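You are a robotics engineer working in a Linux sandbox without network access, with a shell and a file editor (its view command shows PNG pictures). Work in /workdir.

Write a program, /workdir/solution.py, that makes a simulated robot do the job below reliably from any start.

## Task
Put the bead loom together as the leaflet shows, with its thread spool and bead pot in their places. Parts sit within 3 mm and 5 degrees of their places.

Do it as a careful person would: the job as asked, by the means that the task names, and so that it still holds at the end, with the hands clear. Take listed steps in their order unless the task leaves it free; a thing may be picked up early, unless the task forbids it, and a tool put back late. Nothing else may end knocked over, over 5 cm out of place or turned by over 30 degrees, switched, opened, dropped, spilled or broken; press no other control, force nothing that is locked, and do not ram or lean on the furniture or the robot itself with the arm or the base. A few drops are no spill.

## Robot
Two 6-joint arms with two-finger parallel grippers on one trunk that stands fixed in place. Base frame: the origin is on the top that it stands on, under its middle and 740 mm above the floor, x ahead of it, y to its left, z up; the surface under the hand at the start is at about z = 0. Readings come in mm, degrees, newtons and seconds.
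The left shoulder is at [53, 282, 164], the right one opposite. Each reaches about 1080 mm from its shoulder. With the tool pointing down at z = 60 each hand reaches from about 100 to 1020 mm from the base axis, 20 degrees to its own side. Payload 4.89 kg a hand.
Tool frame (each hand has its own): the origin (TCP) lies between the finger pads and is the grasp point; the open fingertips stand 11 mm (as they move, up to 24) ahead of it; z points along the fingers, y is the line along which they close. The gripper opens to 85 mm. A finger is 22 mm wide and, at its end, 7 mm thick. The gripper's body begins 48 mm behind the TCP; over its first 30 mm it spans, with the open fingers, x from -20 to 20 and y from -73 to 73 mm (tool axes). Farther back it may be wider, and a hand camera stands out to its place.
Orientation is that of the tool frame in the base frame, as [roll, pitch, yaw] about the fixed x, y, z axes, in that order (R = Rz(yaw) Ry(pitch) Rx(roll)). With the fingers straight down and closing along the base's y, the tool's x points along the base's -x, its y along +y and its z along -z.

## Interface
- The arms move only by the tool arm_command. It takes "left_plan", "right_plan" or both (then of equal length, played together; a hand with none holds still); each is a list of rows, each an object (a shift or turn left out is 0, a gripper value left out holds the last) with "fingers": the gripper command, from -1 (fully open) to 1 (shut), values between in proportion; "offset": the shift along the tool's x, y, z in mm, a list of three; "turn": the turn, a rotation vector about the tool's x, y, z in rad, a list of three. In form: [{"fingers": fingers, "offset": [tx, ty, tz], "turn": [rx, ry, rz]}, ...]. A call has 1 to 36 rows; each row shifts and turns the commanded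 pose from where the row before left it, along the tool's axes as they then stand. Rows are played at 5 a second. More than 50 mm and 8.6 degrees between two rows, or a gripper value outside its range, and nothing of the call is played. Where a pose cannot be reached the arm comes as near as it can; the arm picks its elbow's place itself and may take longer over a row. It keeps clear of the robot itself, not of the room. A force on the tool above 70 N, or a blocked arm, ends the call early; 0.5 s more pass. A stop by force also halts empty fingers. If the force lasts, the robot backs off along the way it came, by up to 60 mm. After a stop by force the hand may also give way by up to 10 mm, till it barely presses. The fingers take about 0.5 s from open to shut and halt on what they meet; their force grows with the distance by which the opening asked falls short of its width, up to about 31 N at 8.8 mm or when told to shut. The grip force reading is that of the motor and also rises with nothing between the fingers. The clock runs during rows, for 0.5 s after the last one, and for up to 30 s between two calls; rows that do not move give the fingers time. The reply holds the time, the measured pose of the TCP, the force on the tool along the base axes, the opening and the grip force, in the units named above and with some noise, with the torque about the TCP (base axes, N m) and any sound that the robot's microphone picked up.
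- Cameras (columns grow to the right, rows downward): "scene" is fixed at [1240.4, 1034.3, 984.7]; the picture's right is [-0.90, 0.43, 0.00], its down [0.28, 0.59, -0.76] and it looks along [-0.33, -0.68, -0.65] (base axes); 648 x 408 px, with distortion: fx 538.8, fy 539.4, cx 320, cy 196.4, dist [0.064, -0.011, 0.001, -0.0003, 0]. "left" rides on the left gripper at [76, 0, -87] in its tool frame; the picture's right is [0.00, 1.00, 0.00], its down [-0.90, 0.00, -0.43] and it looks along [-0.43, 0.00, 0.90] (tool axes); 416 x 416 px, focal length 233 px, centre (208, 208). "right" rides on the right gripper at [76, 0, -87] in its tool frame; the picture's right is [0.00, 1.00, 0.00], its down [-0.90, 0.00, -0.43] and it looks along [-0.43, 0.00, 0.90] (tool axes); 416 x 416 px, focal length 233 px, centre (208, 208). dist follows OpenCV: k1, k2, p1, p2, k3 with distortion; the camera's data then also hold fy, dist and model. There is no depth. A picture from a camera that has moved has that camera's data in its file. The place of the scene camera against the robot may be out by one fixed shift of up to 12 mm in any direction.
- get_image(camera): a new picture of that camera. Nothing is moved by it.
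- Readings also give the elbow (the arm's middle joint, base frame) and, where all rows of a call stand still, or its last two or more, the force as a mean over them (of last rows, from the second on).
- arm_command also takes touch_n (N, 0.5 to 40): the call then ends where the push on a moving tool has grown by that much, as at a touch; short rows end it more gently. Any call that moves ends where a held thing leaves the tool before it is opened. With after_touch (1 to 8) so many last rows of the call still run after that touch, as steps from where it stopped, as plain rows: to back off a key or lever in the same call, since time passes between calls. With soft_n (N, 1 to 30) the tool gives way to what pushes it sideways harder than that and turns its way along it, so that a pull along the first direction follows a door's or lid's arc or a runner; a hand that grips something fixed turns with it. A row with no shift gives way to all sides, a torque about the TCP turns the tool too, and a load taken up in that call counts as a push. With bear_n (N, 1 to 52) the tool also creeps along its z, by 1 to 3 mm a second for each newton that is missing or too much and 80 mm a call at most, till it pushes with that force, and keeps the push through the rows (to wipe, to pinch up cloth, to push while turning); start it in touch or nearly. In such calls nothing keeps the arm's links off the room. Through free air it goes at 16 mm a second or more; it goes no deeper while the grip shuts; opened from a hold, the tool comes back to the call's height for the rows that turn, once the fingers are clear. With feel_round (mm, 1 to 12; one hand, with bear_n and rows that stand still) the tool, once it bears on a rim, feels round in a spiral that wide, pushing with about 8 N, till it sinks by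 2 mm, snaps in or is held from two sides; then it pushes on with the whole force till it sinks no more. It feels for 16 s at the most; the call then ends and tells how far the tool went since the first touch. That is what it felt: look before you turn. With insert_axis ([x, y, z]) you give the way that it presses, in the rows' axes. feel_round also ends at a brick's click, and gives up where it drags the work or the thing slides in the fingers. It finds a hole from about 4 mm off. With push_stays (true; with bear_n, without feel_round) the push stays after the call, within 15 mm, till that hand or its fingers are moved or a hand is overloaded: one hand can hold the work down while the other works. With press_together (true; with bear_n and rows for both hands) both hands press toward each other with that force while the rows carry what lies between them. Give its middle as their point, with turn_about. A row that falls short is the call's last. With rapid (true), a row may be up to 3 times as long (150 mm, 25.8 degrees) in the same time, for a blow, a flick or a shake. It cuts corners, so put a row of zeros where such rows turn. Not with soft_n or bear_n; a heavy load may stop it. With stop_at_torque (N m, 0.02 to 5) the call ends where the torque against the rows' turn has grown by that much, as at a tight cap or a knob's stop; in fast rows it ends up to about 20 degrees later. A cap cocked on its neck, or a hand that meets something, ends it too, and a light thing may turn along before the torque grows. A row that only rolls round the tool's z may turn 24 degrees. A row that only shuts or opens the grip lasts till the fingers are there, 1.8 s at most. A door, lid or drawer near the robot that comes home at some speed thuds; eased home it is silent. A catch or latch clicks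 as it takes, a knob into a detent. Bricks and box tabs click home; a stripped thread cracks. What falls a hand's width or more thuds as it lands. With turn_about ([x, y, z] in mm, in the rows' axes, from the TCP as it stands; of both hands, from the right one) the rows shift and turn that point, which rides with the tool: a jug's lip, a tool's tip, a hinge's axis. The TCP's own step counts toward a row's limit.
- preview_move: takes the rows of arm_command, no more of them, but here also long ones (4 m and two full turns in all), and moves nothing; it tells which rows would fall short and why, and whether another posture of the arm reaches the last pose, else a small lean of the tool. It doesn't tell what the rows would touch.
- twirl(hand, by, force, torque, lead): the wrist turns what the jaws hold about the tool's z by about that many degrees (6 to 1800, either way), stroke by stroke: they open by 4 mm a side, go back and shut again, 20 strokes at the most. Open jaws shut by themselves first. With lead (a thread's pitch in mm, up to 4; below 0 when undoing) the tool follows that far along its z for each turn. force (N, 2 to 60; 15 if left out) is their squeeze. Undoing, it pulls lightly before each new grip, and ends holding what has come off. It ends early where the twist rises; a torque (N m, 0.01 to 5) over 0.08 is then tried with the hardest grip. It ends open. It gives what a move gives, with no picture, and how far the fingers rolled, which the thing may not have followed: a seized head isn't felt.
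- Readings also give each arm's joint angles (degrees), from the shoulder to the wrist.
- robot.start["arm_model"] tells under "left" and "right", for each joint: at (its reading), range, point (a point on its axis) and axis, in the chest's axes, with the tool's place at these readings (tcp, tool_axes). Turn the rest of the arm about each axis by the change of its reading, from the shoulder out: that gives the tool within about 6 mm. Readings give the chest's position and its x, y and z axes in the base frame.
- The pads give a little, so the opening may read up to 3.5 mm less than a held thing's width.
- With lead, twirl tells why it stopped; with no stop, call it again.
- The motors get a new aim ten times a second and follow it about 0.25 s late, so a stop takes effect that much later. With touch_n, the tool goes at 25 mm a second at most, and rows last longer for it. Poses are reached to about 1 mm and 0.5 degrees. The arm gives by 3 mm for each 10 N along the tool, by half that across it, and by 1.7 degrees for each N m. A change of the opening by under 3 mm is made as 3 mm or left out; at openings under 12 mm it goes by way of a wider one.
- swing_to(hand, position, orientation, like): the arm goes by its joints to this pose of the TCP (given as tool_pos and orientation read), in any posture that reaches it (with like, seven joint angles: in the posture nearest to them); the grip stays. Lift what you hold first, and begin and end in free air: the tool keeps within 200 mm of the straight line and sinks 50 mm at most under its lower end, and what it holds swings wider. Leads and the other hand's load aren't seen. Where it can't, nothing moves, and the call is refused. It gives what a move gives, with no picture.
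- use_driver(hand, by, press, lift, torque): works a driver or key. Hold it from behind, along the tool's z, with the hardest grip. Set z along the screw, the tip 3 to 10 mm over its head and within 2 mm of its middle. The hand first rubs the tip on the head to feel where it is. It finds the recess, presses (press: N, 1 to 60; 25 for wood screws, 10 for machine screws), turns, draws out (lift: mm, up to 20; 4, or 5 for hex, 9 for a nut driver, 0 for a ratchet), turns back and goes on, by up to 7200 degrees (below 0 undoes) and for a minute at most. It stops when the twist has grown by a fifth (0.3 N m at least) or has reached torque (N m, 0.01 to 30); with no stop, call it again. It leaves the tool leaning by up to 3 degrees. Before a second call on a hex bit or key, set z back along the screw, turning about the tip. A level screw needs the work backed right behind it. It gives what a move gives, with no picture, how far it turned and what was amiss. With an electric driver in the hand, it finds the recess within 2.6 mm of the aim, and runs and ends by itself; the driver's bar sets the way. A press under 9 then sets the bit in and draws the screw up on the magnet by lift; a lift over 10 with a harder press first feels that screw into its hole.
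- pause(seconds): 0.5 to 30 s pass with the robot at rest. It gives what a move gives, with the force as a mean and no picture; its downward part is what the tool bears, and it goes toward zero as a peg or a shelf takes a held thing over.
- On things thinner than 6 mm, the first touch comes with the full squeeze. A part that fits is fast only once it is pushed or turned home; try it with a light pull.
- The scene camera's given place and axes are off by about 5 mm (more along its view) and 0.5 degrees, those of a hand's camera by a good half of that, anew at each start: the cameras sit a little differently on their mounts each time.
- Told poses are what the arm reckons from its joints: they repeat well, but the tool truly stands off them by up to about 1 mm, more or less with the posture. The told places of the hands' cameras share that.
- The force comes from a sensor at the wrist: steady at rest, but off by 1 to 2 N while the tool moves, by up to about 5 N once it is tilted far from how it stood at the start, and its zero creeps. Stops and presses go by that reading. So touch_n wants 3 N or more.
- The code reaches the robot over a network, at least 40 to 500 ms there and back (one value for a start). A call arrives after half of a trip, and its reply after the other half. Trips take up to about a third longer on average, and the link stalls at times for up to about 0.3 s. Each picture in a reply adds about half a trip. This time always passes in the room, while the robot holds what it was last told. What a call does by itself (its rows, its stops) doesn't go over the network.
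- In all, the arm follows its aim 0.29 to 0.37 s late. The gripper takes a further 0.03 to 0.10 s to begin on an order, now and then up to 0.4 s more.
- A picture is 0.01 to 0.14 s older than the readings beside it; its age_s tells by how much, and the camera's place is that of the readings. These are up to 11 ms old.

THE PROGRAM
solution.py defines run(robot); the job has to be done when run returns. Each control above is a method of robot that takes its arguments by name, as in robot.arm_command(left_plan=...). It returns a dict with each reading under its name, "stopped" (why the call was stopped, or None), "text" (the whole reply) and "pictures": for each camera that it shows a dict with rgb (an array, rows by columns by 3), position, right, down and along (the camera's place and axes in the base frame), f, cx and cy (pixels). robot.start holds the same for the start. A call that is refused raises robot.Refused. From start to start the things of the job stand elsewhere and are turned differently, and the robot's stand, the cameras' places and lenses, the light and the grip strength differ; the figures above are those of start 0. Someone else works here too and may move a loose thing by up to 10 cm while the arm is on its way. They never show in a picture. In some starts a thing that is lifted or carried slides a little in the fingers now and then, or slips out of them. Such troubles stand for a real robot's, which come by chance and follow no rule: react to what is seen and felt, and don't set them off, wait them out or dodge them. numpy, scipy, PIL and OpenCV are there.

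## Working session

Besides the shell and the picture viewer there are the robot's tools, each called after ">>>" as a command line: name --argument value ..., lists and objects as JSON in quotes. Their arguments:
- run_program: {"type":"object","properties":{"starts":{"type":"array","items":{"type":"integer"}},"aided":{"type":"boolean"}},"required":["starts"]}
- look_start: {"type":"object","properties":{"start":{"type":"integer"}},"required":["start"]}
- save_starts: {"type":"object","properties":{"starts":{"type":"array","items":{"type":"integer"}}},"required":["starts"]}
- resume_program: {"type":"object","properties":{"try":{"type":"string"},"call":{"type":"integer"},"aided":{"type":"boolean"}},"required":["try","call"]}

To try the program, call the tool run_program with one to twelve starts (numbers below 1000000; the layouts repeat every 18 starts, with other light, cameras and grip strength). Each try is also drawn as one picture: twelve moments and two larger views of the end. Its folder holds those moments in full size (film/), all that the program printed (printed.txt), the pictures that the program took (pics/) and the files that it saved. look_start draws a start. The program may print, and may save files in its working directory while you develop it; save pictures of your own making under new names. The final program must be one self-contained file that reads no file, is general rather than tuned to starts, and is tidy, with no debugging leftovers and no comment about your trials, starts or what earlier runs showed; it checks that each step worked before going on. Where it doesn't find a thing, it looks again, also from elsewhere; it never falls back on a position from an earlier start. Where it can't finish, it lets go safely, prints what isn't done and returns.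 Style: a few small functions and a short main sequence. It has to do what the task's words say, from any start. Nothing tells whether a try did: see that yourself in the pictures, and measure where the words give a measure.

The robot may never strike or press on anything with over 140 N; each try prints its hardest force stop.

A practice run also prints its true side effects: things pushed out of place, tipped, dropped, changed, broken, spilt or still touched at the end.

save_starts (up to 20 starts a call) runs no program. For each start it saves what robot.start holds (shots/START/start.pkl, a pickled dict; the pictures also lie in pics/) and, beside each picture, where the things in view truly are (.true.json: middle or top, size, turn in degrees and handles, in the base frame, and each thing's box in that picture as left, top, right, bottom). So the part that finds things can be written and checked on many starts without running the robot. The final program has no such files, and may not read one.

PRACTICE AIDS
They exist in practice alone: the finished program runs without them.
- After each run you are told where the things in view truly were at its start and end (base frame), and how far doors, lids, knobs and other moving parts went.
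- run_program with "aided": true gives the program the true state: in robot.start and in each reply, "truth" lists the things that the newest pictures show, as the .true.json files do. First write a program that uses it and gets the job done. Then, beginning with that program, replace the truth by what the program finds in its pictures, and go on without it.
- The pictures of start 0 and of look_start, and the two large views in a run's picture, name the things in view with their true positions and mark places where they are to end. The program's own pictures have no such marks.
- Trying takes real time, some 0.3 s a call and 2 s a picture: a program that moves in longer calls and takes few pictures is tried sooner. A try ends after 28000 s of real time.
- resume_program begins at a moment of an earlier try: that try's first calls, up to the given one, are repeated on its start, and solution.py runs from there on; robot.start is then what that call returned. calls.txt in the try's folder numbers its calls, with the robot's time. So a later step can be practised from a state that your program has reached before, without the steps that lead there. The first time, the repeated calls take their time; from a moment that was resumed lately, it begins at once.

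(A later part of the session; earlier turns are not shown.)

```bash
cd /workdir && ls -la . src dev runs shots | head -120 && wc -l src/*.py dev/*.py
```

```text
.:
total 132
drwxr-xr-x  9 agent agent  4096 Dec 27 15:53 .
drwxr-xr-x 22 root  root   4096 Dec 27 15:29 ..
drwxr-xr-x  2 agent agent  4096 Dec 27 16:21 dev
-rw-r--r--  1 agent agent  4603 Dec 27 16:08 log.txt
-rw-r--r--  1 agent agent   620 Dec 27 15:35 montage.py
drwxr-xr-x  2 agent agent  4096 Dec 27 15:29 pics
drwxr-xr-x 27 agent agent  4096 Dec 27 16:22 runs
drwxr-xr-x 20 agent agent  4096 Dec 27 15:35 shots
-rw-r--r--  1 agent agent 42826 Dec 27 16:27 solution.py
-rw-r--r--  1 agent agent 34898 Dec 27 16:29 solution_all.py
drwxr-xr-x  2 agent agent  4096 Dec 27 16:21 src
drwxr-xr-x  3 agent agent  4096 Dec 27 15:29 start0
drwxr-xr-x  2 agent agent  4096 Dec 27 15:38 v

dev:
total 88
drwxr-xr-x 2 agent agent 4096 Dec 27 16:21 .
drwxr-xr-x 9 agent agent 4096 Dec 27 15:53 ..
-rw-r--r-- 1 agent agent 1055 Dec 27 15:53 data.py
-rw-r--r-- 1 agent agent 1555 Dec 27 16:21 dry.py
-rw-r--r-- 1 agent agent 1729 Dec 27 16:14 f1.py
-rw-r--r-- 1 agent agent 1505 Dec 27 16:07 f2.py
-rw-r--r-- 1 agent agent 1826 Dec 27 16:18 f3.py
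-rw-r--r-- 1 agent agent 2496 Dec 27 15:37 k0.py
-rw-r--r-- 1 agent agent 1421 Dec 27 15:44 k1.py
-rw-r--r-- 1 agent agent 1418 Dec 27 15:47 lib.py
-rw-r--r-- 1 agent agent 6231 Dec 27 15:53 measure.py
-rw-r--r-- 1 agent agent  793 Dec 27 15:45 rect.py
-rw-r--r-- 1 agent agent  562 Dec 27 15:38 sheet.py
-rw-r--r-- 1 agent agent 1661 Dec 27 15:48 t1.py
-rw-r--r-- 1 agent agent 2204 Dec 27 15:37 x1.py
-rw-r--r-- 1 agent agent 2282 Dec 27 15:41 x2.py
-rw-r--r-- 1 agent agent 3004 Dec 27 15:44 x3.py
-rw-r--r-- 1 agent agent 1528 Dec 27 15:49 x4.py
-rw-r--r-- 1 agent agent 1880 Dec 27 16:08 x5.py
-rw-r--r-- 1 agent agent 7928 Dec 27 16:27 y1.py

runs:
total 108
drwxr-xr-x 27 agent agent 4096 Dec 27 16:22 .
drwxr-xr-x  9 agent agent 4096 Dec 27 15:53 ..
drwxr-xr-x  3 agent agent 4096 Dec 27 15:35 002_start1
drwxr-xr-x  4 agent agent 4096 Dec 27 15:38 003_start4
drwxr-xr-x  4 agent agent 4096 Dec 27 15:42 004_start4
drwxr-xr-x  4 agent agent 4096 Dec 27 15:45 005_start4
drwxr-xr-x  4 agent agent 4096 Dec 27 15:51 006_start18
drwxr-xr-x  4 agent agent 4096 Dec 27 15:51 006_start19
drwxr-xr-x  4 agent agent 4096 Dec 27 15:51 006_start20
drwxr-xr-x  4 agent agent 4096 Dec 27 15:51 006_start21
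drwxr-xr-x  4 agent agent 4096 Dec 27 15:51 006_start22
drwxr-xr-x  4 agent agent 4096 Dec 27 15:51 006_start23
drwxr-xr-x  4 agent agent 4096 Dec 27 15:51 006_start24
drwxr-xr-x  4 agent agent 4096 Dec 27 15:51 006_start25
drwxr-xr-x  4 agent agent 4096 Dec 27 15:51 006_start26
drwxr-xr-x  4 agent agent 4096 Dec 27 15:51 006_start27
drwxr-xr-x  4 agent agent 4096 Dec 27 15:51 006_start28
drwxr-xr-x  4 agent agent 4096 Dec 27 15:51 006_start29
drwxr-xr-x  4 agent agent 4096 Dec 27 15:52 007_start30
drwxr-xr-x  4 agent agent 4096 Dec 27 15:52 007_start31
drwxr-xr-x  4 agent agent 4096 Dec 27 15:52 007_start32
drwxr-xr-x  4 agent agent 4096 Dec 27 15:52 007_start33
drwxr-xr-x  4 agent agent 4096 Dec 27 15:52 007_start34
drwxr-xr-x  4 agent agent 4096 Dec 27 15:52 007_start35
drwxr-xr-x  4 agent agent 4096 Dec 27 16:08 008_start4
drwxr-xr-x  4 agent agent 4096 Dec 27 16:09 009_start4
drwxr-xr-x  4 agent agent 4096 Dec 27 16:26 010_start4

shots:
total 80
drwxr-xr-x 20 agent agent 4096 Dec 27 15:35 .
drwxr-xr-x  9 agent agent 4096 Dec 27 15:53 ..
drwxr-xr-x  3 agent agent 4096 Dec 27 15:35 0
drwxr-xr-x  3 agent agent 4096 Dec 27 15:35 1
drwxr-xr-x  3 agent agent 4096 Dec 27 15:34 10
drwxr-xr-x  3 agent agent 4096 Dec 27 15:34 11
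drwxr-xr-x  3 agent agent 4096 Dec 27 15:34 12
drwxr-xr-x  3 agent agent 4096 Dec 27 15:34 13
drwxr-xr-x  3 agent agent 4096 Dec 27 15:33 14
drwxr-xr-x  3 agent agent 4096 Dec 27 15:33 15
drwxr-xr-x  3 agent agent 4096 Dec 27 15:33 16
drwxr-xr-x  3 agent agent 4096 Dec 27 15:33 17
drwxr-xr-x  3 agent agent 4096 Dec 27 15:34 2
drwxr-xr-x  3 agent agent 4096 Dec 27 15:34 3
drwxr-xr-x  3 agent agent 4096 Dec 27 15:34 4
drwxr-xr-x  3 agent agent 4096 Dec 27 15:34 5
drwxr-xr-x  3 agent agent 4096 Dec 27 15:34 6
drwxr-xr-x  3 agent agent 4096 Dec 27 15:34 7
drwxr-xr-x  3 agent agent 4096 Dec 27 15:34 8
drwxr-xr-x  3 agent agent 4096 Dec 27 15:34 9

src:
total 48
drwxr-xr-x 2 agent agent  4096 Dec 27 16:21 .
drwxr-xr-x 9 agent agent  4096 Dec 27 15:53 ..
-rw-r--r-- 1 agent agent  7117 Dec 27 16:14 a_geo.py
-rw-r--r-- 1 agent agent  2935 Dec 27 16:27 b_kit.py
-rw-r--r-- 1 agent agent  4000 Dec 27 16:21 c_arm.py
-rw-r--r-- 1 agent agent  6450 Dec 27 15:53 d_see.py
-rw-r--r-- 1 agent agent 10455 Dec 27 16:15 e_plan.py
-rw-r--r-- 1 agent agent  3941 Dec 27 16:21 f_hand.py
  177 src/a_geo.py
   65 src/b_kit.py
   70 src/c_arm.py
  120 src/d_see.py
  225 src/e_plan.py
   81 src/f_hand.py
   19 dev/data.py
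   28 dev/dry.py
   33 dev/f1.py
   30 dev/f2.py
   34 dev/f3.py
   53 dev/k0.py
   29 dev/k1.py
   27 dev/lib.py
   90 dev/measure.py
   13 dev/rect.py
   11 dev/sheet.py
   30 dev/t1.py
   44 dev/x1.py
   44 dev/x2.py
   53 dev/x3.py
   31 dev/x4.py
   43 dev/x5.py
  143 dev/y1.py
 1493 total
```

```bash
cd /workdir && cat src/a_geo.py src/b_kit.py src/c_arm.py
```

```text
"""Puts the bead loom together: side plates, then spool and bead pot, then rollers and warp bars.

Things are found by fitting their known shapes to the pictures. Every grip is chosen so that the
arm clears the room both where it takes a part and where it sets it down.
Lengths are in mm, angles in degrees, poses are 4 x 4 matrices in the robot's base frame.
"""
from dataclasses import dataclass, field
from functools import lru_cache
from itertools import product

import cv2
import numpy as np
from scipy.spatial.transform import Rotation


# ---------------------------------------------------------------- poses

UP = np.array([0.0, 0.0, 1.0])


def shift(x=0.0, y=0.0, z=0.0):
    pose = np.eye(4)
    pose[:3, 3] = x, y, z
    return pose


def turn(axes, *angles):
    """A turn about the fixed axes named, in that order."""
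    pose = np.eye(4)
    pose[:3, :3] = Rotation.from_euler(axes, angles, degrees=True).as_matrix()
    return pose


def inverse(pose):
    return np.linalg.inv(pose)


def carry(pose, points):
    """Points given in the frame of a pose (or of many poses), in the frame around it."""
    return points @ np.swapaxes(pose[..., :3, :3], -1, -2) + pose[..., None, :3, 3]


def unit(vectors):
    return vectors / np.maximum(np.linalg.norm(vectors, axis=-1, keepdims=True), 1e-9)


def dot(a, b):
    return (a * b).sum(-1)


def radial(angle):
    """Level unit vectors at these angles (rad)."""
    return np.stack([np.cos(angle), np.sin(angle), np.zeros_like(angle)], -1)


def step_pose(step):
    """The pose for a shift and a rotation vector (rad), six numbers in all."""
    pose = shift(*step[:3])
    pose[:3, :3] = Rotation.from_rotvec(step[3:]).as_matrix()
    return pose


def step_between(start, end):
    """The shift and rotation vector (rad) that lead from one pose to another, in the first one's axes."""
    relative = inverse(start) @ end
    return np.r_[relative[:3, 3], Rotation.from_matrix(relative[:3, :3]).as_rotvec()]


def moved(pose, by):
    """A pose shifted along the base axes."""
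    return shift(*by) @ pose


# ---------------------------------------------------------------- shapes

@dataclass
class Solid:
    """A box, or a cylinder about its own z, of one colour."""
    colour: str
    pose: np.ndarray
    half: np.ndarray
    round: bool = False

    def distance(self, points):
        """How far points lie outside it; below zero inside."""
        away = np.abs((points - self.pose[:3, 3]) @ self.pose[:3, :3])
        if self.round:
            away = np.stack([np.hypot(away[:, 0], away[:, 1]), away[:, 2]], 1)
        away = away - self.half[-away.shape[1]:]
        return np.linalg.norm(np.maximum(away, 0), axis=1) + np.minimum(away.max(1), 0)

    def hit(self, eye, rays):
        """How far each ray runs to it (inf if it misses), and along which axis the face it meets lies."""
        eye, rays = (eye - self.pose[:3, 3]) @ self.pose[:3, :3], rays @ self.pose[:3, :3] + 1e-9
        middle, spread = -eye / rays, self.half / np.abs(rays)
        if self.round:
            flat = (rays[:, :2] ** 2).sum(1)
            nearest = -(rays[:, :2] @ eye[:2]) / flat
            square = nearest ** 2 - (eye[:2] @ eye[:2] - self.half[0] ** 2) / flat
            middle[:, :2] = nearest[:, None]
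            spread[:, :2] = np.where(square > 0, np.sqrt(np.abs(square)), -1)[:, None]
        enter, leave = (middle - spread).max(1), (middle + spread).min(1)
        return np.where((enter < leave) & (enter > 0), enter, np.inf), (middle - spread).argmax(1)

    def edges(self, eye, spacing):
        """Points on its edges and on its outline as seen from eye, and the edge's direction at each."""
        points, directions, lines = [], [], []
        if self.round:
            radius = self.half[0]
            count = int(np.clip(2 * np.pi * radius / spacing, 12, 60))
            rim = radial(np.linspace(0, 2 * np.pi, count, endpoint=False))
            points += [radius * rim + side * self.half * UP for side in (-1, 1)]
            directions += [np.cross(UP, rim)] * 2
            x, y, _ = (eye - self.pose[:3, 3]) @ self.pose[:3, :3]
            grazing = np.arccos(min(1, radius / np.hypot(x, y)))
            lines = [(radius * radial(np.arctan2(y, x) + side * grazing), 2) for side in (-1, 1)]
        else:
            for axis, a, b in product(range(3), (-1, 1), (-1, 1)):
                lines.append((np.roll([0, a, b], axis) * self.half, axis))
        for middle, axis in lines:
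            count = int(np.clip(2 * self.half[axis] / spacing, 1, 40))
            along = np.eye(3)[axis]
            points.append(middle + np.outer((2 * np.arange(count) + 1) / count - 1, along * self.half))
            directions.append(np.tile(along, (count, 1)))
        return carry(self.pose, np.vstack(points)), np.vstack(directions) @ self.pose[:3, :3].T

    def skin(self, spacing):
        """Points spread over its surface."""
        ticks = [np.linspace(-1, 1, int(np.ceil(2 * half / spacing)) + 1) for half in self.half]
        points = np.stack(np.meshgrid(*ticks), -1).reshape(-1, 3)
        points = points[np.abs(points).max(1) == 1]
        if self.round:
            points[:, :2] = unit(points[:, :2]) * np.abs(points[:, :2]).max(1, keepdims=True)
        return carry(self.pose, points * self.half)

    def balls(self):
        """Balls that fill it: their centres, with the radius as a fourth column."""
        radius = self.half.min()
        ticks = [np.linspace(-free, free, int(np.ceil(free / radius - 0.1)) + 1) for free in self.half - radius]
        centres = carry(self.pose, np.stack(np.meshgrid(*ticks), -1).reshape(-1, 3))
        return np.c_[centres, np.full(len(centres), radius)]

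    def at(self, pose):
        return Solid(self.colour, pose @ self.pose, self.half, self.round)


def box(colour, xs, ys, zs):
    ends = np.sort(np.array([xs, ys, zs], float), axis=1)
    return Solid(colour, shift(*ends.mean(1)), np.diff(ends)[:, 0] / 2)


def drum(colour, diameter, zs, x=0.0):
    return Solid(colour, shift(x, 0, np.mean(zs)), np.array([diameter, diameter, np.ptp(zs)]) / 2, True)


def slab(colour, xs, start, end, thickness):
    """A box that slants from one point to another, each given by its y and z."""
    (y0, z0), (y1, z1) = start, end
    pose = shift(np.mean(xs), (y0 + y1) / 2, (z0 + z1) / 2) @ turn("x", np.degrees(np.arctan2(z1 - z0, y1 - y0)))
    return Solid(colour, pose, np.array([np.ptp(xs), np.hypot(y1 - y0, z1 - z0), thickness]) / 2)


def skin_of(solids, spacing):
    return np.vstack([solid.skin(spacing) for solid in solids])


def bounding_box(solids):
    points = skin_of(solids, 10)
    return box("", *np.stack([points.min(0), points.max(0)], 1))


def cast(solids, eye, points):
    """For the line of sight through each point: how far it runs, the solid it meets and which face."""
    rays = unit(points - eye)
    runs, faces = np.array([solid.hit(eye, rays) for solid in solids]).transpose(1, 0, 2)
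    first, each = runs.argmin(0), np.arange(len(rays))
    return runs[first, each], np.where(np.isfinite(runs.min(0)), first, -1), faces[first, each]


# ---------------------------------------------------------------- the kit

BASE_TOP, SLOT_X, SLOT_Y, SLOT_FLOOR = 20.0, 112.0, 42.0, 8.0
PEG_X, PEG_TOP, WELL_X, WELL_FLOOR = -36.0, 52.0, 36.0, 12.0
RACK_X, RACK_FLOOR = (-69, -23, 23, 69), 5.0
LOW_NOTCH, HIGH_NOTCH = (-14.0, 44.0), (16.5, 71.5)      # middle and floor, from a plate's foot


def rod(body, diameter, axle, cap, cap_diameter):
    ends = [solid for side in (-1, 1) for solid in (drum("brass", axle, (side * 34.6, side * 50)),
                                                    drum(cap, cap_diameter, (side * 50, side * 58.8)))]
    return [drum(body, diameter, (-34.6, 34.6))] + ends


def comb(*teeth):
    return [box("teal", (left, right), (-6, 6), (0, top)) for left, right, top in teeth]


SHAPES = {
    "base": [box("wood", (-155, 155), (-64, 64), (0, BASE_TOP)), drum("brass", 5, (BASE_TOP, PEG_TOP), PEG_X),
             drum("well", 41.7, (BASE_TOP - 1, BASE_TOP + 0.01), WELL_X)]
            + [box("slot", (x - 30.4, x + 30.4), (y - 6.4, y + 6.4), (BASE_TOP - 1, BASE_TOP + 0.01))
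               for x in (-SLOT_X, SLOT_X) for y in (-SLOT_Y, SLOT_Y)],
    "plate": comb((-30, -18.7, 55), (-18.7, -9.2, 44), (-9.2, 4, 55), (4, 12.8, 82), (12.8, 20.4, 71.5), (20.4, 30, 82)),
    "roller": rod("wood", 22, 8, "red", 23),
    "bar": rod("steel", 12, 6, "brass", 10),
    "spool": [drum("purple", 30, (3, 35)), drum("white", 32, (0, 3)), drum("white", 32, (35, 38))],
    "pot": [drum("orange", 40, (27, 35)), drum("glass", 38, (0, 27))],
    "stand": [box("walnut", (-92, 92), (-42, 42), (0, 15))],
    "rest": [box("walnut", (-94, 94), (-50, 50), (0, 5))]
            + [box("walnut", (x - 9, x + 9), (y - 4, y + 4), (5, 24)) for x in RACK_X for y in (-42, 42)],
    "leaflet": [slab("white", (-210, 210), (-96.5, 0), (55, 265), 3), box("white", (-210, 210), (-96.5, 96.5), (0, 3))]
               + [slab("white", (x - 2, x + 2), (70, -9), (-10, 160), 40) for x in (-126, 126)],
}
BOUNDS = {kind: bounding_box(solids) for kind, solids in SHAPES.items()}


@dataclass(eq=False)
class Thing:
    kind: str
    pose: np.ndarray

    def solids(self):
        return [solid.at(self.pose) for solid in SHAPES[self.kind]]


def slot_pose(end, side):
    """A plate's place in the base's frame: tall side towards the middle."""
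    return shift(end * SLOT_X, side * SLOT_Y, SLOT_FLOOR) @ turn("z", 90 + 90 * end)


def notch_pose(end, notch, axle):
    """A rod's place in the base's frame: across the two plates at one end."""
    return shift(end * (SLOT_X - notch[0]), 0, SLOT_FLOOR + notch[1] + axle / 2) @ turn("x", 90)


PLACES = {      # in the leaflet's order
    "plate": [slot_pose(end, side) for end in (-1, 1) for side in (-1, 1)],
    "spool": [shift(PEG_X, 0, BASE_TOP)],
    "pot": [shift(WELL_X, 0, WELL_FLOOR)],
    "roller": [notch_pose(end, LOW_NOTCH, 8) for end in (-1, 1)],
    "bar": [notch_pose(end, HIGH_NOTCH, 6) for end in (-1, 1)],
}


# ---------------------------------------------------------------- the arms

SIDES = {"left": np.array([1.0, -1.0, 1.0]), "right": np.ones(3)}     # the left arm mirrors the right
SHOULDER = np.array([60.0, -420.0, 164.0])
UPPER_ARM, FOREARM, SIDE_STEP, WRIST, HAND = 425.0, 392.0, 134.0, 100.0, 242.0
JOINT_LOW = np.array([-165, -90, 14, -60, 15, -168])
JOINT_HIGH = np.array([165, 107, 158, 267, 165, 168])
DOWN = turn("y", 180)


def joints_for(side, tools, leeway=0.0):
    """The six joint angles for each tool pose, elbow up; NaN where a pose is out of reach."""
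    x, z, place = (tools[..., :3, column] * SIDES[side] for column in (0, 2, 3))
    centre = place - SHOULDER - HAND * z
    with np.errstate(invalid="ignore"):
        swing = (np.arctan2(centre[..., 1], centre[..., 0])
                 - np.arcsin(SIDE_STEP / np.hypot(centre[..., 0], centre[..., 1])))
        along, across = radial(swing), radial(swing + np.pi / 2)
        link = unit(np.cross(z, across))
        out, high = dot(centre - WRIST * link, along), (centre - WRIST * link)[..., 2]
        elbow = np.arccos((out ** 2 + high ** 2 - UPPER_ARM ** 2 - FOREARM ** 2) / (2 * UPPER_ARM * FOREARM))
        lift = np.arctan2(out, high) - np.arctan2(FOREARM * np.sin(elbow), UPPER_ARM + FOREARM * np.cos(elbow))
        bend = lift + elbow + np.arctan2(link[..., 2], dot(link, along))
        roll = np.arctan2(dot(np.cross(x, link), z), -dot(link, x))
        joints = np.degrees(np.stack([swing, lift, elbow, bend, np.arccos(dot(z, across)), roll], -1))
    allowed = ((joints >= JOINT_LOW - leeway) & (joints <= JOINT_HIGH + leeway)).all(-1, keepdims=True)
    return np.where(allowed, joints, np.nan)


def arm_at(side, joints):
    """The tool poses for these joint angles, and the corners of the arm from shoulder to gripper."""
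    swing, lift, elbow, bend, lean, roll = np.moveaxis(np.radians(joints), -1, 0)[..., None]
    along, across = radial(swing[..., 0]), radial(swing[..., 0] + np.pi / 2)
    upper = UPPER_ARM * (np.sin(lift) * along + np.cos(lift) * UP)
    lower = upper + FOREARM * (np.sin(lift + elbow) * along + np.cos(lift + elbow) * UP)
    link = np.cos(bend - lift - elbow) * along + np.sin(bend - lift - elbow) * UP
    z = np.cos(lean) * across - np.sin(lean) * np.cross(link, across)
    x = -np.cos(roll) * link - np.sin(roll) * np.cross(z, link)
    wrist = lower + SIDE_STEP * across
    centre = wrist + WRIST * link
    corners = np.stack([138 * across, upper + 138 * across, upper, lower - 15 * across, wrist + 10 * across,
                        wrist - 20 * link, centre, centre - 20 * z, centre + 110 * z], -2)
    x, z, place = x * SIDES[side], z * SIDES[side], (centre + HAND * z + SHOULDER) * SIDES[side]
    tools = np.tile(np.eye(4), x.shape[:-1] + (1, 1))
    tools[..., :3, :] = np.stack([x, np.cross(z, x), z, place], -1)
    return tools, (corners + SHOULDER) * SIDES[side]


def tip_ahead(gap):
    """How far the fingertips stand ahead of the TCP at this opening."""
    return np.sqrt(57.5 ** 2 - (gap / 2 - 5.7) ** 2) - 33.0


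def finger_solids(gap):
    """Pads and links of both fingers in the tool's frame."""
    y, z = gap / 2, tip_ahead(gap)
    crank = (np.interp(gap, (0, 45, 85), (55, 63, 64)), np.interp(gap, (0, 45, 85), (-62, -73, -85)))
    finger = [box("black", (-11, 11), (y, y + 7), (z - 38, z)),
              box("black", (-7, 7), (y + 7, y + 13), (z - 38, z - 6)),
              slab("black", (-13.5, 13.5), (y + 3, z - 42), (y + 31, z - 53), 12),
              slab("black", (-19, 19), (11, -80), (y + 9, z - 40), 12),
              slab("black", (-17.5, 17.5), (y + 23, z - 48), (crank[0] + 3, crank[1] - 3), 12)]
    return finger + [solid.at(turn("z", 180)) for solid in finger]


PALM = [box("black", (-15, 15), (-22, 22), (-70, -48)), box("black", (-20, 20), (-43, 43), (-102, -66)),
        drum("black", 76, (-160, -102))]
CAMERA_HOUSINGS = [box("black", (62, 94), (-22, 22), (-115, -81)), box("black", (-57, -30), (-18, 18), (-120, -81))]
```

```bash
cd /workdir && cat src/d_see.py src/e_plan.py src/f_hand.py
```

```text
# ---------------------------------------------------------------- seeing

COLOURS = {"table": (160, 160, 160), "black": (30, 30, 30), "wood": (215, 165, 100), "walnut": (105, 70, 50),
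           "slot": (115, 85, 50), "well": (170, 130, 80), "teal": (30, 125, 120), "red": (165, 35, 40),
           "brass": (185, 140, 35), "steel": (140, 140, 145), "orange": (220, 110, 45),
           "purple": (80, 40, 125), "white": (215, 210, 205), "glass": (135, 115, 105)}
OPPONENT = np.array([[1, -1, 0], [0.5, 0.5, -1], [0.12, 0.12, 0.12]], np.float32)


class View:
    """A picture with its camera; mount corrects the camera's given place."""

    def __init__(self, picture, mount=np.eye(4), gripper=()):
        self.given = shift(*picture["position"])
        axes = np.stack([picture["right"], picture["down"], picture["along"]], 1)
        self.given[:3, :3] = Rotation.from_matrix(axes).as_matrix()
        self.pose = self.given @ mount
        self.focus = np.array([picture["f"], picture.get("fy", picture["f"])])
        self.centre = np.array([picture["cx"], picture["cy"]]) - 0.5
        self.bend = np.asarray(picture.get("dist", np.zeros(5)))
        self.gripper = list(gripper)
        self.rgb = balanced(picture["rgb"])
        self.tones = (self.rgb / 160) ** 2.2 @ OPPONENT.T       # in linear light, where blur shifts no edge

    @property
    def eye(self):
        return self.pose[:3, 3]

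    def project(self, points):
        local = (points - self.eye) @ self.pose[:3, :3]
        x, y = np.moveaxis(np.clip(local[..., :2] / np.maximum(local[..., 2:], 1), -1.5, 1.5), -1, 0)
        k1, k2, p1, p2, k3 = self.bend
        square = x * x + y * y
        scale = 1 + square * (k1 + square * (k2 + square * k3)) + 2 * p1 * y + 2 * p2 * x
        return np.stack([x * scale + p2 * square, y * scale + p1 * square], -1) * self.focus + self.centre

    def shows(self, pixels, margin=2):
        return ((pixels > margin) & (pixels < np.array(self.rgb.shape[1::-1]) - 1 - margin)).all(-1)


def balanced(rgb):
    """The picture scaled so that its grey parts, which are mostly table, have the table's colour."""
    rgb = rgb.astype(np.float32)
    pixels = rgb[::3, ::3].reshape(-1, 3)
    pixels = pixels[pixels.min(1) > 50]
    grey = np.ones(3, np.float32)
    for tolerance in (0.3, 0.15, 0.08):
        cast_off = pixels / grey
        near = np.ptp(cast_off, axis=1) < tolerance * cast_off.max(1)
        if near.sum() > 50:
            grey = np.median(pixels[near], axis=0)
    return rgb * (160 / grey)


def sample(image, pixels):
    pixels = pixels.astype(np.float32)
    return cv2.remap(image, pixels[..., 0], pixels[..., 1], cv2.INTER_CUBIC, borderMode=cv2.BORDER_REPLICATE)


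@dataclass
class Edges:
    """Points on a thing's edges that a view should show, and what should lie on their two sides."""
    points: np.ndarray       # in the thing's frame
    directions: np.ndarray
    contrast: np.ndarray     # the expected change of tone across the edge; zero where only the shading changes


def visible_edges(thing, view, others):
    own = thing.solids()
    solids = own + [solid for other in others if other is not thing for solid in other.solids()] + view.gripper
    pixel = np.linalg.norm(thing.pose[:3, 3] - view.eye) / view.focus[0]
    points, directions = map(np.vstack, zip(*[solid.edges(view.eye, 3 * pixel) for solid in own]))
    ranges = np.linalg.norm(points - view.eye, axis=1)
    keep = view.shows(view.project(points), 6) & (cast(solids, view.eye, points)[0] > ranges - 0.4)
    keep &= np.linalg.norm(np.cross(directions, unit(points - view.eye)), axis=1) > 0.25
    points, directions, ranges = points[keep], directions[keep], ranges[keep]
    across = unit(np.cross(points - view.eye, directions)) * ranges[:, None] / view.focus[0]
    beside = points + np.array([-2.2, -0.6, 0.6, 2.2])[:, None, None] * across
    runs, met, faces = (found.reshape(4, -1) for found in cast(solids, view.eye, beside.reshape(-1, 3)))
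    names = np.array([solid.colour for solid in solids] + ["table"])[met]
    tones = np.array([COLOURS[solid.colour] for solid in solids] + [COLOURS["table"]])[met] @ OPPONENT.T
    clean = (names[0] == names[1]) & (names[2] == names[3]) & (faces[0] == faces[1]) & (faces[2] == faces[3])
    keep = clean & ((names[1] != names[2]) | (faces[1] != faces[2]))
    contrast = tones[2] - tones[1]
    contrast[np.linalg.norm(contrast, axis=1) < 22] = 0
    return Edges(carry(inverse(thing.pose), points[keep]), directions[keep] @ thing.pose[:3, :3], contrast[keep])


def match_edges(edges, pose, view, reach):
    """Looks across each edge for its step in the picture.

    Gives the points, the way across in pixels per mm, how far off the step lies in pixels, and its weight.
    """
    points, directions = carry(pose, edges.points), edges.directions @ pose[:3, :3].T
    pixels = view.project(points)
    slopes = np.stack([view.project(points + 0.1 * axis) - pixels for axis in np.eye(3)], -1) / 0.1
    along = unit(np.einsum("nij,nj->ni", slopes, directions))
    normal = along[:, ::-1] * [-1, 1]
    offsets = np.arange(-reach - 1, reach + 1.01, 0.5)
    lines = pixels[:, None] + offsets[:, None] * normal[:, None]
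    profile = sum(sample(view.tones, lines + side * along[:, None]) for side in (-1, 0, 1)) / 3
    gain = 73 / np.clip(profile[..., 2].mean(1) / 0.36, 0.03, None) ** 0.55
    change, offsets = (profile[:, 2:] - profile[:, :-2]) * gain[:, None, None], offsets[1:-1]
    known = edges.contrast.any(1)
    strength = np.where(known[:, None], dot(change, unit(edges.contrast)[:, None]), np.linalg.norm(change, axis=2))
    before, here, after = strength[:, :-2], strength[:, 1:-1], strength[:, 2:]
    peaks = np.where((here >= before) & (here > after), np.maximum(here, 0), 0)
    best = np.arange(len(points)), (peaks * np.exp(-0.7 * (offsets[1:-1] / reach) ** 2)).argmax(1)
    bulge = np.maximum(2 * here[best] - before[best] - after[best], 1e-6)
    off = offsets[1:-1][best[1]] + np.clip(0.25 * (after[best] - before[best]) / bulge, -0.25, 0.25)
    weight = np.clip((peaks[best] - 2) / 8, 0, 1) * np.where(known, 1, 0.4) * view.shows(pixels)
    return points, np.einsum("nij,ni->nj", slopes, normal), off, weight


def motion_terms(points, pull, frame):
    """How a small step of a frame, in its own axes, moves points along pull."""
    axes = frame[:3, :3]
    return np.hstack([pull @ axes, np.cross(points - frame[:3, 3], pull) @ axes])


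# ---------------------------------------------------------------- keeping clear

LINKS = ((8, 56, 60), (4, 60, 60), (16, 62, 45), (4, 43, 43), (2, 43, 43), (4, 43, 43), (2, 43, 43), (4, 43, 43))
BALL_LINK, BALL_SHARE, BALL_RADIUS = map(np.array, zip(*[
    (link, share, first + share * (last - first))
    for link, (count, first, last) in enumerate(LINKS) for share in np.linspace(0, 1, count)]))
BODY_BALLS = np.vstack([solid.balls() for solid in PALM + CAMERA_HOUSINGS])
TIGHT = np.array([0.8, 8.0, 10.0])       # the least clearance for the fingers, the hand's body and the arm
ROOMY = np.array([5.0, 22.0, 35.0])
IN_TRANSIT = np.array([25.0, 25.0, 30.0])


@lru_cache(None)
def finger_balls(gap):
    """The corners of the fingertips, then balls that fill the fingers."""
    tips = [(x, side * (gap / 2 + y), tip_ahead(gap), 0) for x in (-11, 0, 11) for y in (0, 7) for side in (-1, 1)]
    return np.vstack([tips] + [solid.balls() for solid in finger_solids(gap)])


def distances(points, things, far):
    """How far points lie from the table and from these things; what is farther than far is not told apart."""
    flat = points.reshape(-1, 3)
    found = flat[:, 2].copy()
    for thing in things:
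        bounds = BOUNDS[thing.kind].at(thing.pose)
        across = bounds.pose[:3, 1]
        near = np.flatnonzero(np.abs(flat @ across - bounds.pose[:3, 3] @ across) < bounds.half[1] + far)
        near = near[bounds.distance(flat[near]) < np.minimum(found[near], far)]
        for solid in thing.solids() if len(near) else ():
            found[near] = np.minimum(found[near], solid.distance(flat[near]))
    return found.reshape(points.shape[:-1])


def ball_clearance(poses, balls, things):
    return (distances(carry(poses, balls[:, :3]), things, 26 + balls[:, 3].max()) - balls[:, 3]).min(-1)


def arm_clearance(side, joints, things):
    corners = arm_at(side, joints)[1]
    first, last = corners[..., BALL_LINK, :], corners[..., BALL_LINK + 1, :]
    return (distances(first + BALL_SHARE[:, None] * (last - first), things, 100) - BALL_RADIUS).min(-1)


def clearances(side, joints, balls, things):
    """The room left round these balls (the fingers and what they hold), the hand's body and the arm."""
    tools = arm_at(side, joints)[0]
    return np.stack([ball_clearance(tools, balls, things), ball_clearance(tools, BODY_BALLS, things),
                     arm_clearance(side, joints, things)], -1)


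def crowding(room_left, which):
    """What it costs to come this near to things with the fingers (0), the hand's body (1) or the arm (2)."""
    lack = np.maximum(ROOMY[which] - room_left, 0) / (ROOMY - TIGHT)[which]
    return np.where(lack > 1, np.inf, 3 * lack ** 2)


def joint_line(start, end):
    return np.linspace(start, end, int(np.abs(end - start)[:5].max() / 1.2 + abs(end - start)[5] / 8) + 2)


def find_route(side, start, end, balls, things):
    """Joint angles to pass through from start to end without touching anything, or None."""
    needs = np.minimum(IN_TRANSIT, clearances(side, np.array([start, end]), balls, things) - 2)

    def is_free(a, b, need):
        line = joint_line(a, b)
        return (arm_clearance(side, line, things) > need[2]).all() and (clearances(side, line, balls, things) > need).all()

    if is_free(start, end, needs.min(0)):
        return [end]
    chance = np.random.default_rng(0)
    exits = [[], []]
    for attempt in range(150):
        for which, joints in enumerate((start, end)):
            rise = np.array([0, -1, 0, -1, 0, 0]) * (4 + 4 * (attempt % 8))
            via = joints + rise + chance.normal(size=6) * [4, 3, 10, 12, 8, 0] * min(attempt // 8, 6) / 3
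            if (via < JOINT_LOW).any() or (via > JOINT_HIGH).any() or not is_free(joints, via, needs[which]):
                continue
            exits[which].append(via)
            for other in exits[1 - which][::-1][:4]:
                if is_free(via, other, IN_TRANSIT):
                    return [via, other][::1 - 2 * which] + [end]
    return None


# ---------------------------------------------------------------- choosing grips

BACK_OFF = 55.0
RISE = {"plate": 35.0, "spool": 45.0, "pot": 30.0, "roller": 40.0, "bar": 40.0}


@dataclass
class Grip:
    tool: np.ndarray       # the tool's pose in the part's frame
    width: float
    opening: float
    cost: float


def grip_at(frame, pad, width, opening, cost):
    """A grip with the tool turned as frame is, and the fingertips this far past frame's origin."""
    return Grip(frame @ shift(0, 0, pad - tip_ahead(width)), width, opening, cost)


def plate_grips():
    grips = []
    for flip, tilt in product((0, 180), range(-90, 91, 10)):
        lean = turn("y", tilt) @ turn("z", flip) @ DOWN
        for x, z, cost in ((8, 48, 0), (0, 42, 0.2), (15, 55, 0.3), (0, 34, 0.5), (16, 63, 1), (-14, 36, 1)):
            grips += [grip_at(shift(x, 0, z) @ lean, 11, 12, opening, cost + extra)
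                      for opening, extra in ((26, 0), (20, 0.7))]
        for z, y in product((44, 28), (0, 4 * np.sign(tilt))):
            grips.append(grip_at(shift(0, y, z) @ turn("z", -90) @ lean, 9, 60, 74, 2.5))
    return grips


def rod_grips(diameter):
    grips = []
    for roll, along, depth in product(range(-40, 41, 10), (0, -14, 14), (3, 4, 5, 7, 10)):
        slant = np.radians(abs(roll))
        frame = shift(0, 0, along) @ turn("y", 90 + roll)
        pad = (depth - 11 * np.sin(slant)) / np.cos(slant)
        cost = 16 / depth ** 1.3 + abs(along) / 20 + 4 * slant ** 2
        grips += [grip_at(frame, pad, diameter, diameter + spare, cost + extra) for spare, extra in ((14, 0), (7, 1))]
    return grips


def drum_grips(diameter, heights):
    return [grip_at(shift(0, 0, z) @ turn("y", tilt) @ DOWN, 10, diameter, diameter + spare, cost + extra)
            for (z, cost), tilt, (spare, extra) in product(heights, range(-60, 61, 10), ((16, 0), (8, 1)))]


def usable(kind, grips):
    """The grips in which nothing but the pads touches the part."""
    def room_left(grip):
        balls = np.vstack([finger_balls(grip.opening), BODY_BALLS])
        return min((solid.distance(carry(grip.tool, balls[:, :3])) - balls[:, 3]).min() for solid in SHAPES[kind])

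    return [grip for grip in grips if room_left(grip) > 2.5]


def spins(step):
    return [turn("z", angle) for angle in np.arange(0, 360, step)]


GRIPS = {kind: usable(kind, grips) for kind, grips in {
    "plate": plate_grips(), "roller": rod_grips(22), "bar": rod_grips(12),
    "spool": drum_grips(32, ((22, 0), (30, 0.5))), "pot": drum_grips(40, ((26, 0), (31, 0.5)))}.items()}
ROD_SYMMETRIES = np.array([spin @ turn("x", flip) for spin in spins(5) for flip in (0, 180)])
SYMMETRIES = {"plate": np.eye(4)[None], "roller": ROD_SYMMETRIES, "bar": ROD_SYMMETRIES,
              "spool": np.array(spins(15)), "pot": np.array(spins(15))}


@dataclass
class Transfer:
    """How one arm moves a part: the grip, and the part's pose where it is taken and where it is set down."""
    side: str
    grip: Grip
    source: np.ndarray
    target: np.ndarray
    cost: float


class GripCosts:
    """What each grip costs at one pose of a part, for each way that the part can be turned into itself."""

    def __init__(self, side, kind, pose, things):
        self.side, self.things, self.grips = side, things, GRIPS[kind]
        self.poses = pose @ SYMMETRIES[kind]
        tools = self.poses[None] @ np.array([grip.tool for grip in self.grips])[:, None]
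        self.stations = np.stack([tools, tools @ shift(0, 0, -BACK_OFF), shift(0, 0, RISE[kind]) @ tools], 2)
        tilt = np.degrees(np.arccos(np.clip(-tools[..., 2, 2], -1, 1)))
        lowest = np.array([carry(row, finger_balls(grip.opening)[:12, :3])[..., 2].min(1)
                           for row, grip in zip(tools, self.grips)])
        likely = (tilt < 75) & (lowest > TIGHT[0])
        self.joints = np.full(tilt.shape + (3, 6), np.nan)
        self.joints[likely] = joints_for(side, self.stations[likely])
        stretch = np.maximum(30 - self.joints[..., 2].min(-1), 0) / 16
        self.costs = np.where(np.isfinite(stretch), (tilt / 28) ** 2 + stretch ** 2, np.inf)
        self.known = np.isinf(self.costs)

    def work_out(self, totals):
        """Adds the cost of crowding for the most promising grips that still lack it."""
        totals = np.where(self.known, np.inf, totals)
        batch = np.argsort(totals, None)[:min(200, np.isfinite(totals).sum())]
        grip, way = np.unravel_index(batch, totals.shape)
        costs = crowding(arm_clearance(self.side, self.joints[grip, way], self.things).min(1), 2)
        costs += crowding(ball_clearance(self.stations[grip, way], BODY_BALLS, self.things).min(1), 1)
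        openings = np.array([self.grips[index].opening for index in grip])
        for opening in set(openings[np.isfinite(costs)]):
            at = np.isfinite(costs) & (openings == opening)
            stations = self.stations[grip[at], way[at]]
            costs[at] += crowding(ball_clearance(stations, finger_balls(opening), self.things).min(1), 0)
        self.costs[grip, way] += costs
        self.known[grip, way] = True


def join(source, target, limit=np.inf):
    """The cheapest transfer that one grip allows between two poses, or None."""
    own = np.array([grip.cost for grip in source.grips])
    while True:
        floors = own + source.costs.min(1) + target.costs.min(1)
        best = floors.argmin()
        if not floors[best] < limit:
            return None
        first, second = source.costs[best].argmin(), target.costs[best].argmin()
        if not source.known[best, first]:
            source.work_out(source.costs + (own + target.costs.min(1))[:, None])
        elif not target.known[best, second]:
            target.work_out(target.costs + (own + source.costs.min(1))[:, None])
        else:
            return Transfer(source.side, source.grips[best], source.poses[first], target.poses[second], floors[best])


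def plan_transfer(part, targets, things, limit=np.inf):
    """The cheapest way for either arm to take a part to one of the targets, or None."""
    others = [thing for thing in things if thing is not part]
    best = None
    for side in SIDES:
        source = GripCosts(side, part.kind, part.pose, others)
        for target in targets if np.isfinite(source.costs).any() else ():
            best = join(source, GripCosts(side, part.kind, target, others), best.cost if best else limit) or best
    return best


# ---------------------------------------------------------------- moving

class Setback(Exception):
    """A step did not work out."""


def straight(start, end):
    """Poses along the straight way from one pose to another."""
    return np.array([start @ step_pose(share * step_between(start, end)) for share in np.linspace(0, 1, 9)])


def rows_along(poses, stride):
    """Rows that lead through closely spaced poses, gently at both ends and by at most stride mm each."""
    steps = np.array([step_between(a, b) for a, b in zip(poses, poses[1:])])
    lengths = np.maximum(np.linalg.norm(steps[:, :3], axis=1), 330 * np.linalg.norm(steps[:, 3:], axis=1))
    ends = np.r_[0, np.cumsum(lengths + 1e-6)]
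    count = int(np.ceil(ends[-1] / stride)) + 2 * (ends[-1] > stride)
    speeds = np.minimum(np.minimum(np.arange(count), np.arange(count)[::-1]) + 1, 3)
    stops = np.interp(np.r_[0, np.cumsum(speeds)] / speeds.sum() * ends[-1], ends, np.arange(len(ends)))
    index = np.minimum(stops.astype(int), len(steps) - 1)
    poses = [poses[i] @ step_pose((stop - i) * steps[i]) for i, stop in zip(index, stops)]
    steps = [step_between(a, b).tolist() for a, b in zip(poses, poses[1:])]
    return [{"offset": step[:3], "turn": step[3:]} for step in steps]


class Hand:
    """One arm with its gripper and camera."""

    def __init__(self, robot, side):
        self.robot, self.side, self.reading = robot, side, robot.start
        self.mount = np.eye(4)
        self.held, self.hold = None, None      # the thing in the fingers, and its pose in the tool's frame

    @property
    def pose(self):
        return shift(*self.reading[self.side + "_tool_pos"]) @ turn("xyz", *self.reading[self.side + "_orientation"])

    @property
    def gap(self):
        return self.reading[self.side + "_finger_gap"]

    def command(self, rows, **options):
        """Plays the rows; tells whether they ended at a touch."""
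        for first in range(0, len(rows), 36):
            self.reading = self.robot.arm_command(**{self.side + "_plan": rows[first:first + 36]}, **options)
            note(self.side, self.reading["time"], len(rows), options, self.pose[:3, 3].round(1), self.gap, self.reading[self.side + "_force"], self.reading["stopped"])
            if self.held:
                self.held.pose = self.pose @ self.hold
            stop = self.reading["stopped"]
            if stop and "as was asked" in stop:
                return True
            if stop and "feel_round" not in options:
                raise Setback(f"the {self.side} arm {stop}")
        return False

    def slide(self, pose, stride=15.0, **options):
        """Moves in a straight line; tells whether it ended at a touch."""
        return self.command(rows_along(straight(self.pose, pose), stride) + [{}], **options)

    def travel(self, pose, things):
        """Moves to a pose by a way that is clear of the things."""
        balls = finger_balls(round(self.gap))
        if self.held:
            load = np.vstack([solid.at(self.hold).balls() for solid in SHAPES[self.held.kind]])
            balls = np.vstack([balls, load])
        start, end = joints_for(self.side, self.pose, 12), joints_for(self.side, pose, 6)
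        others = [thing for thing in things if thing is not self.held]
        route = np.isfinite(start + end).all() and find_route(self.side, start, end, balls, others)
        if not route:
            raise Setback(f"the {self.side} arm has no free way")
        for a, b in zip([start] + route, route):
            self.command(rows_along(arm_at(self.side, joint_line(a, b))[0], 32 if self.held else 45) + [{}])

    def set_gap(self, gap):
        self.command([{"fingers": float(np.clip(1 - gap / 42.5, -1, 1))}, {}])

    def view(self):
        picture = self.robot.get_image(camera=self.side)["pictures"][self.side]
        return View(picture, self.mount, [solid.at(self.pose) for solid in finger_solids(self.gap) + PALM])
```

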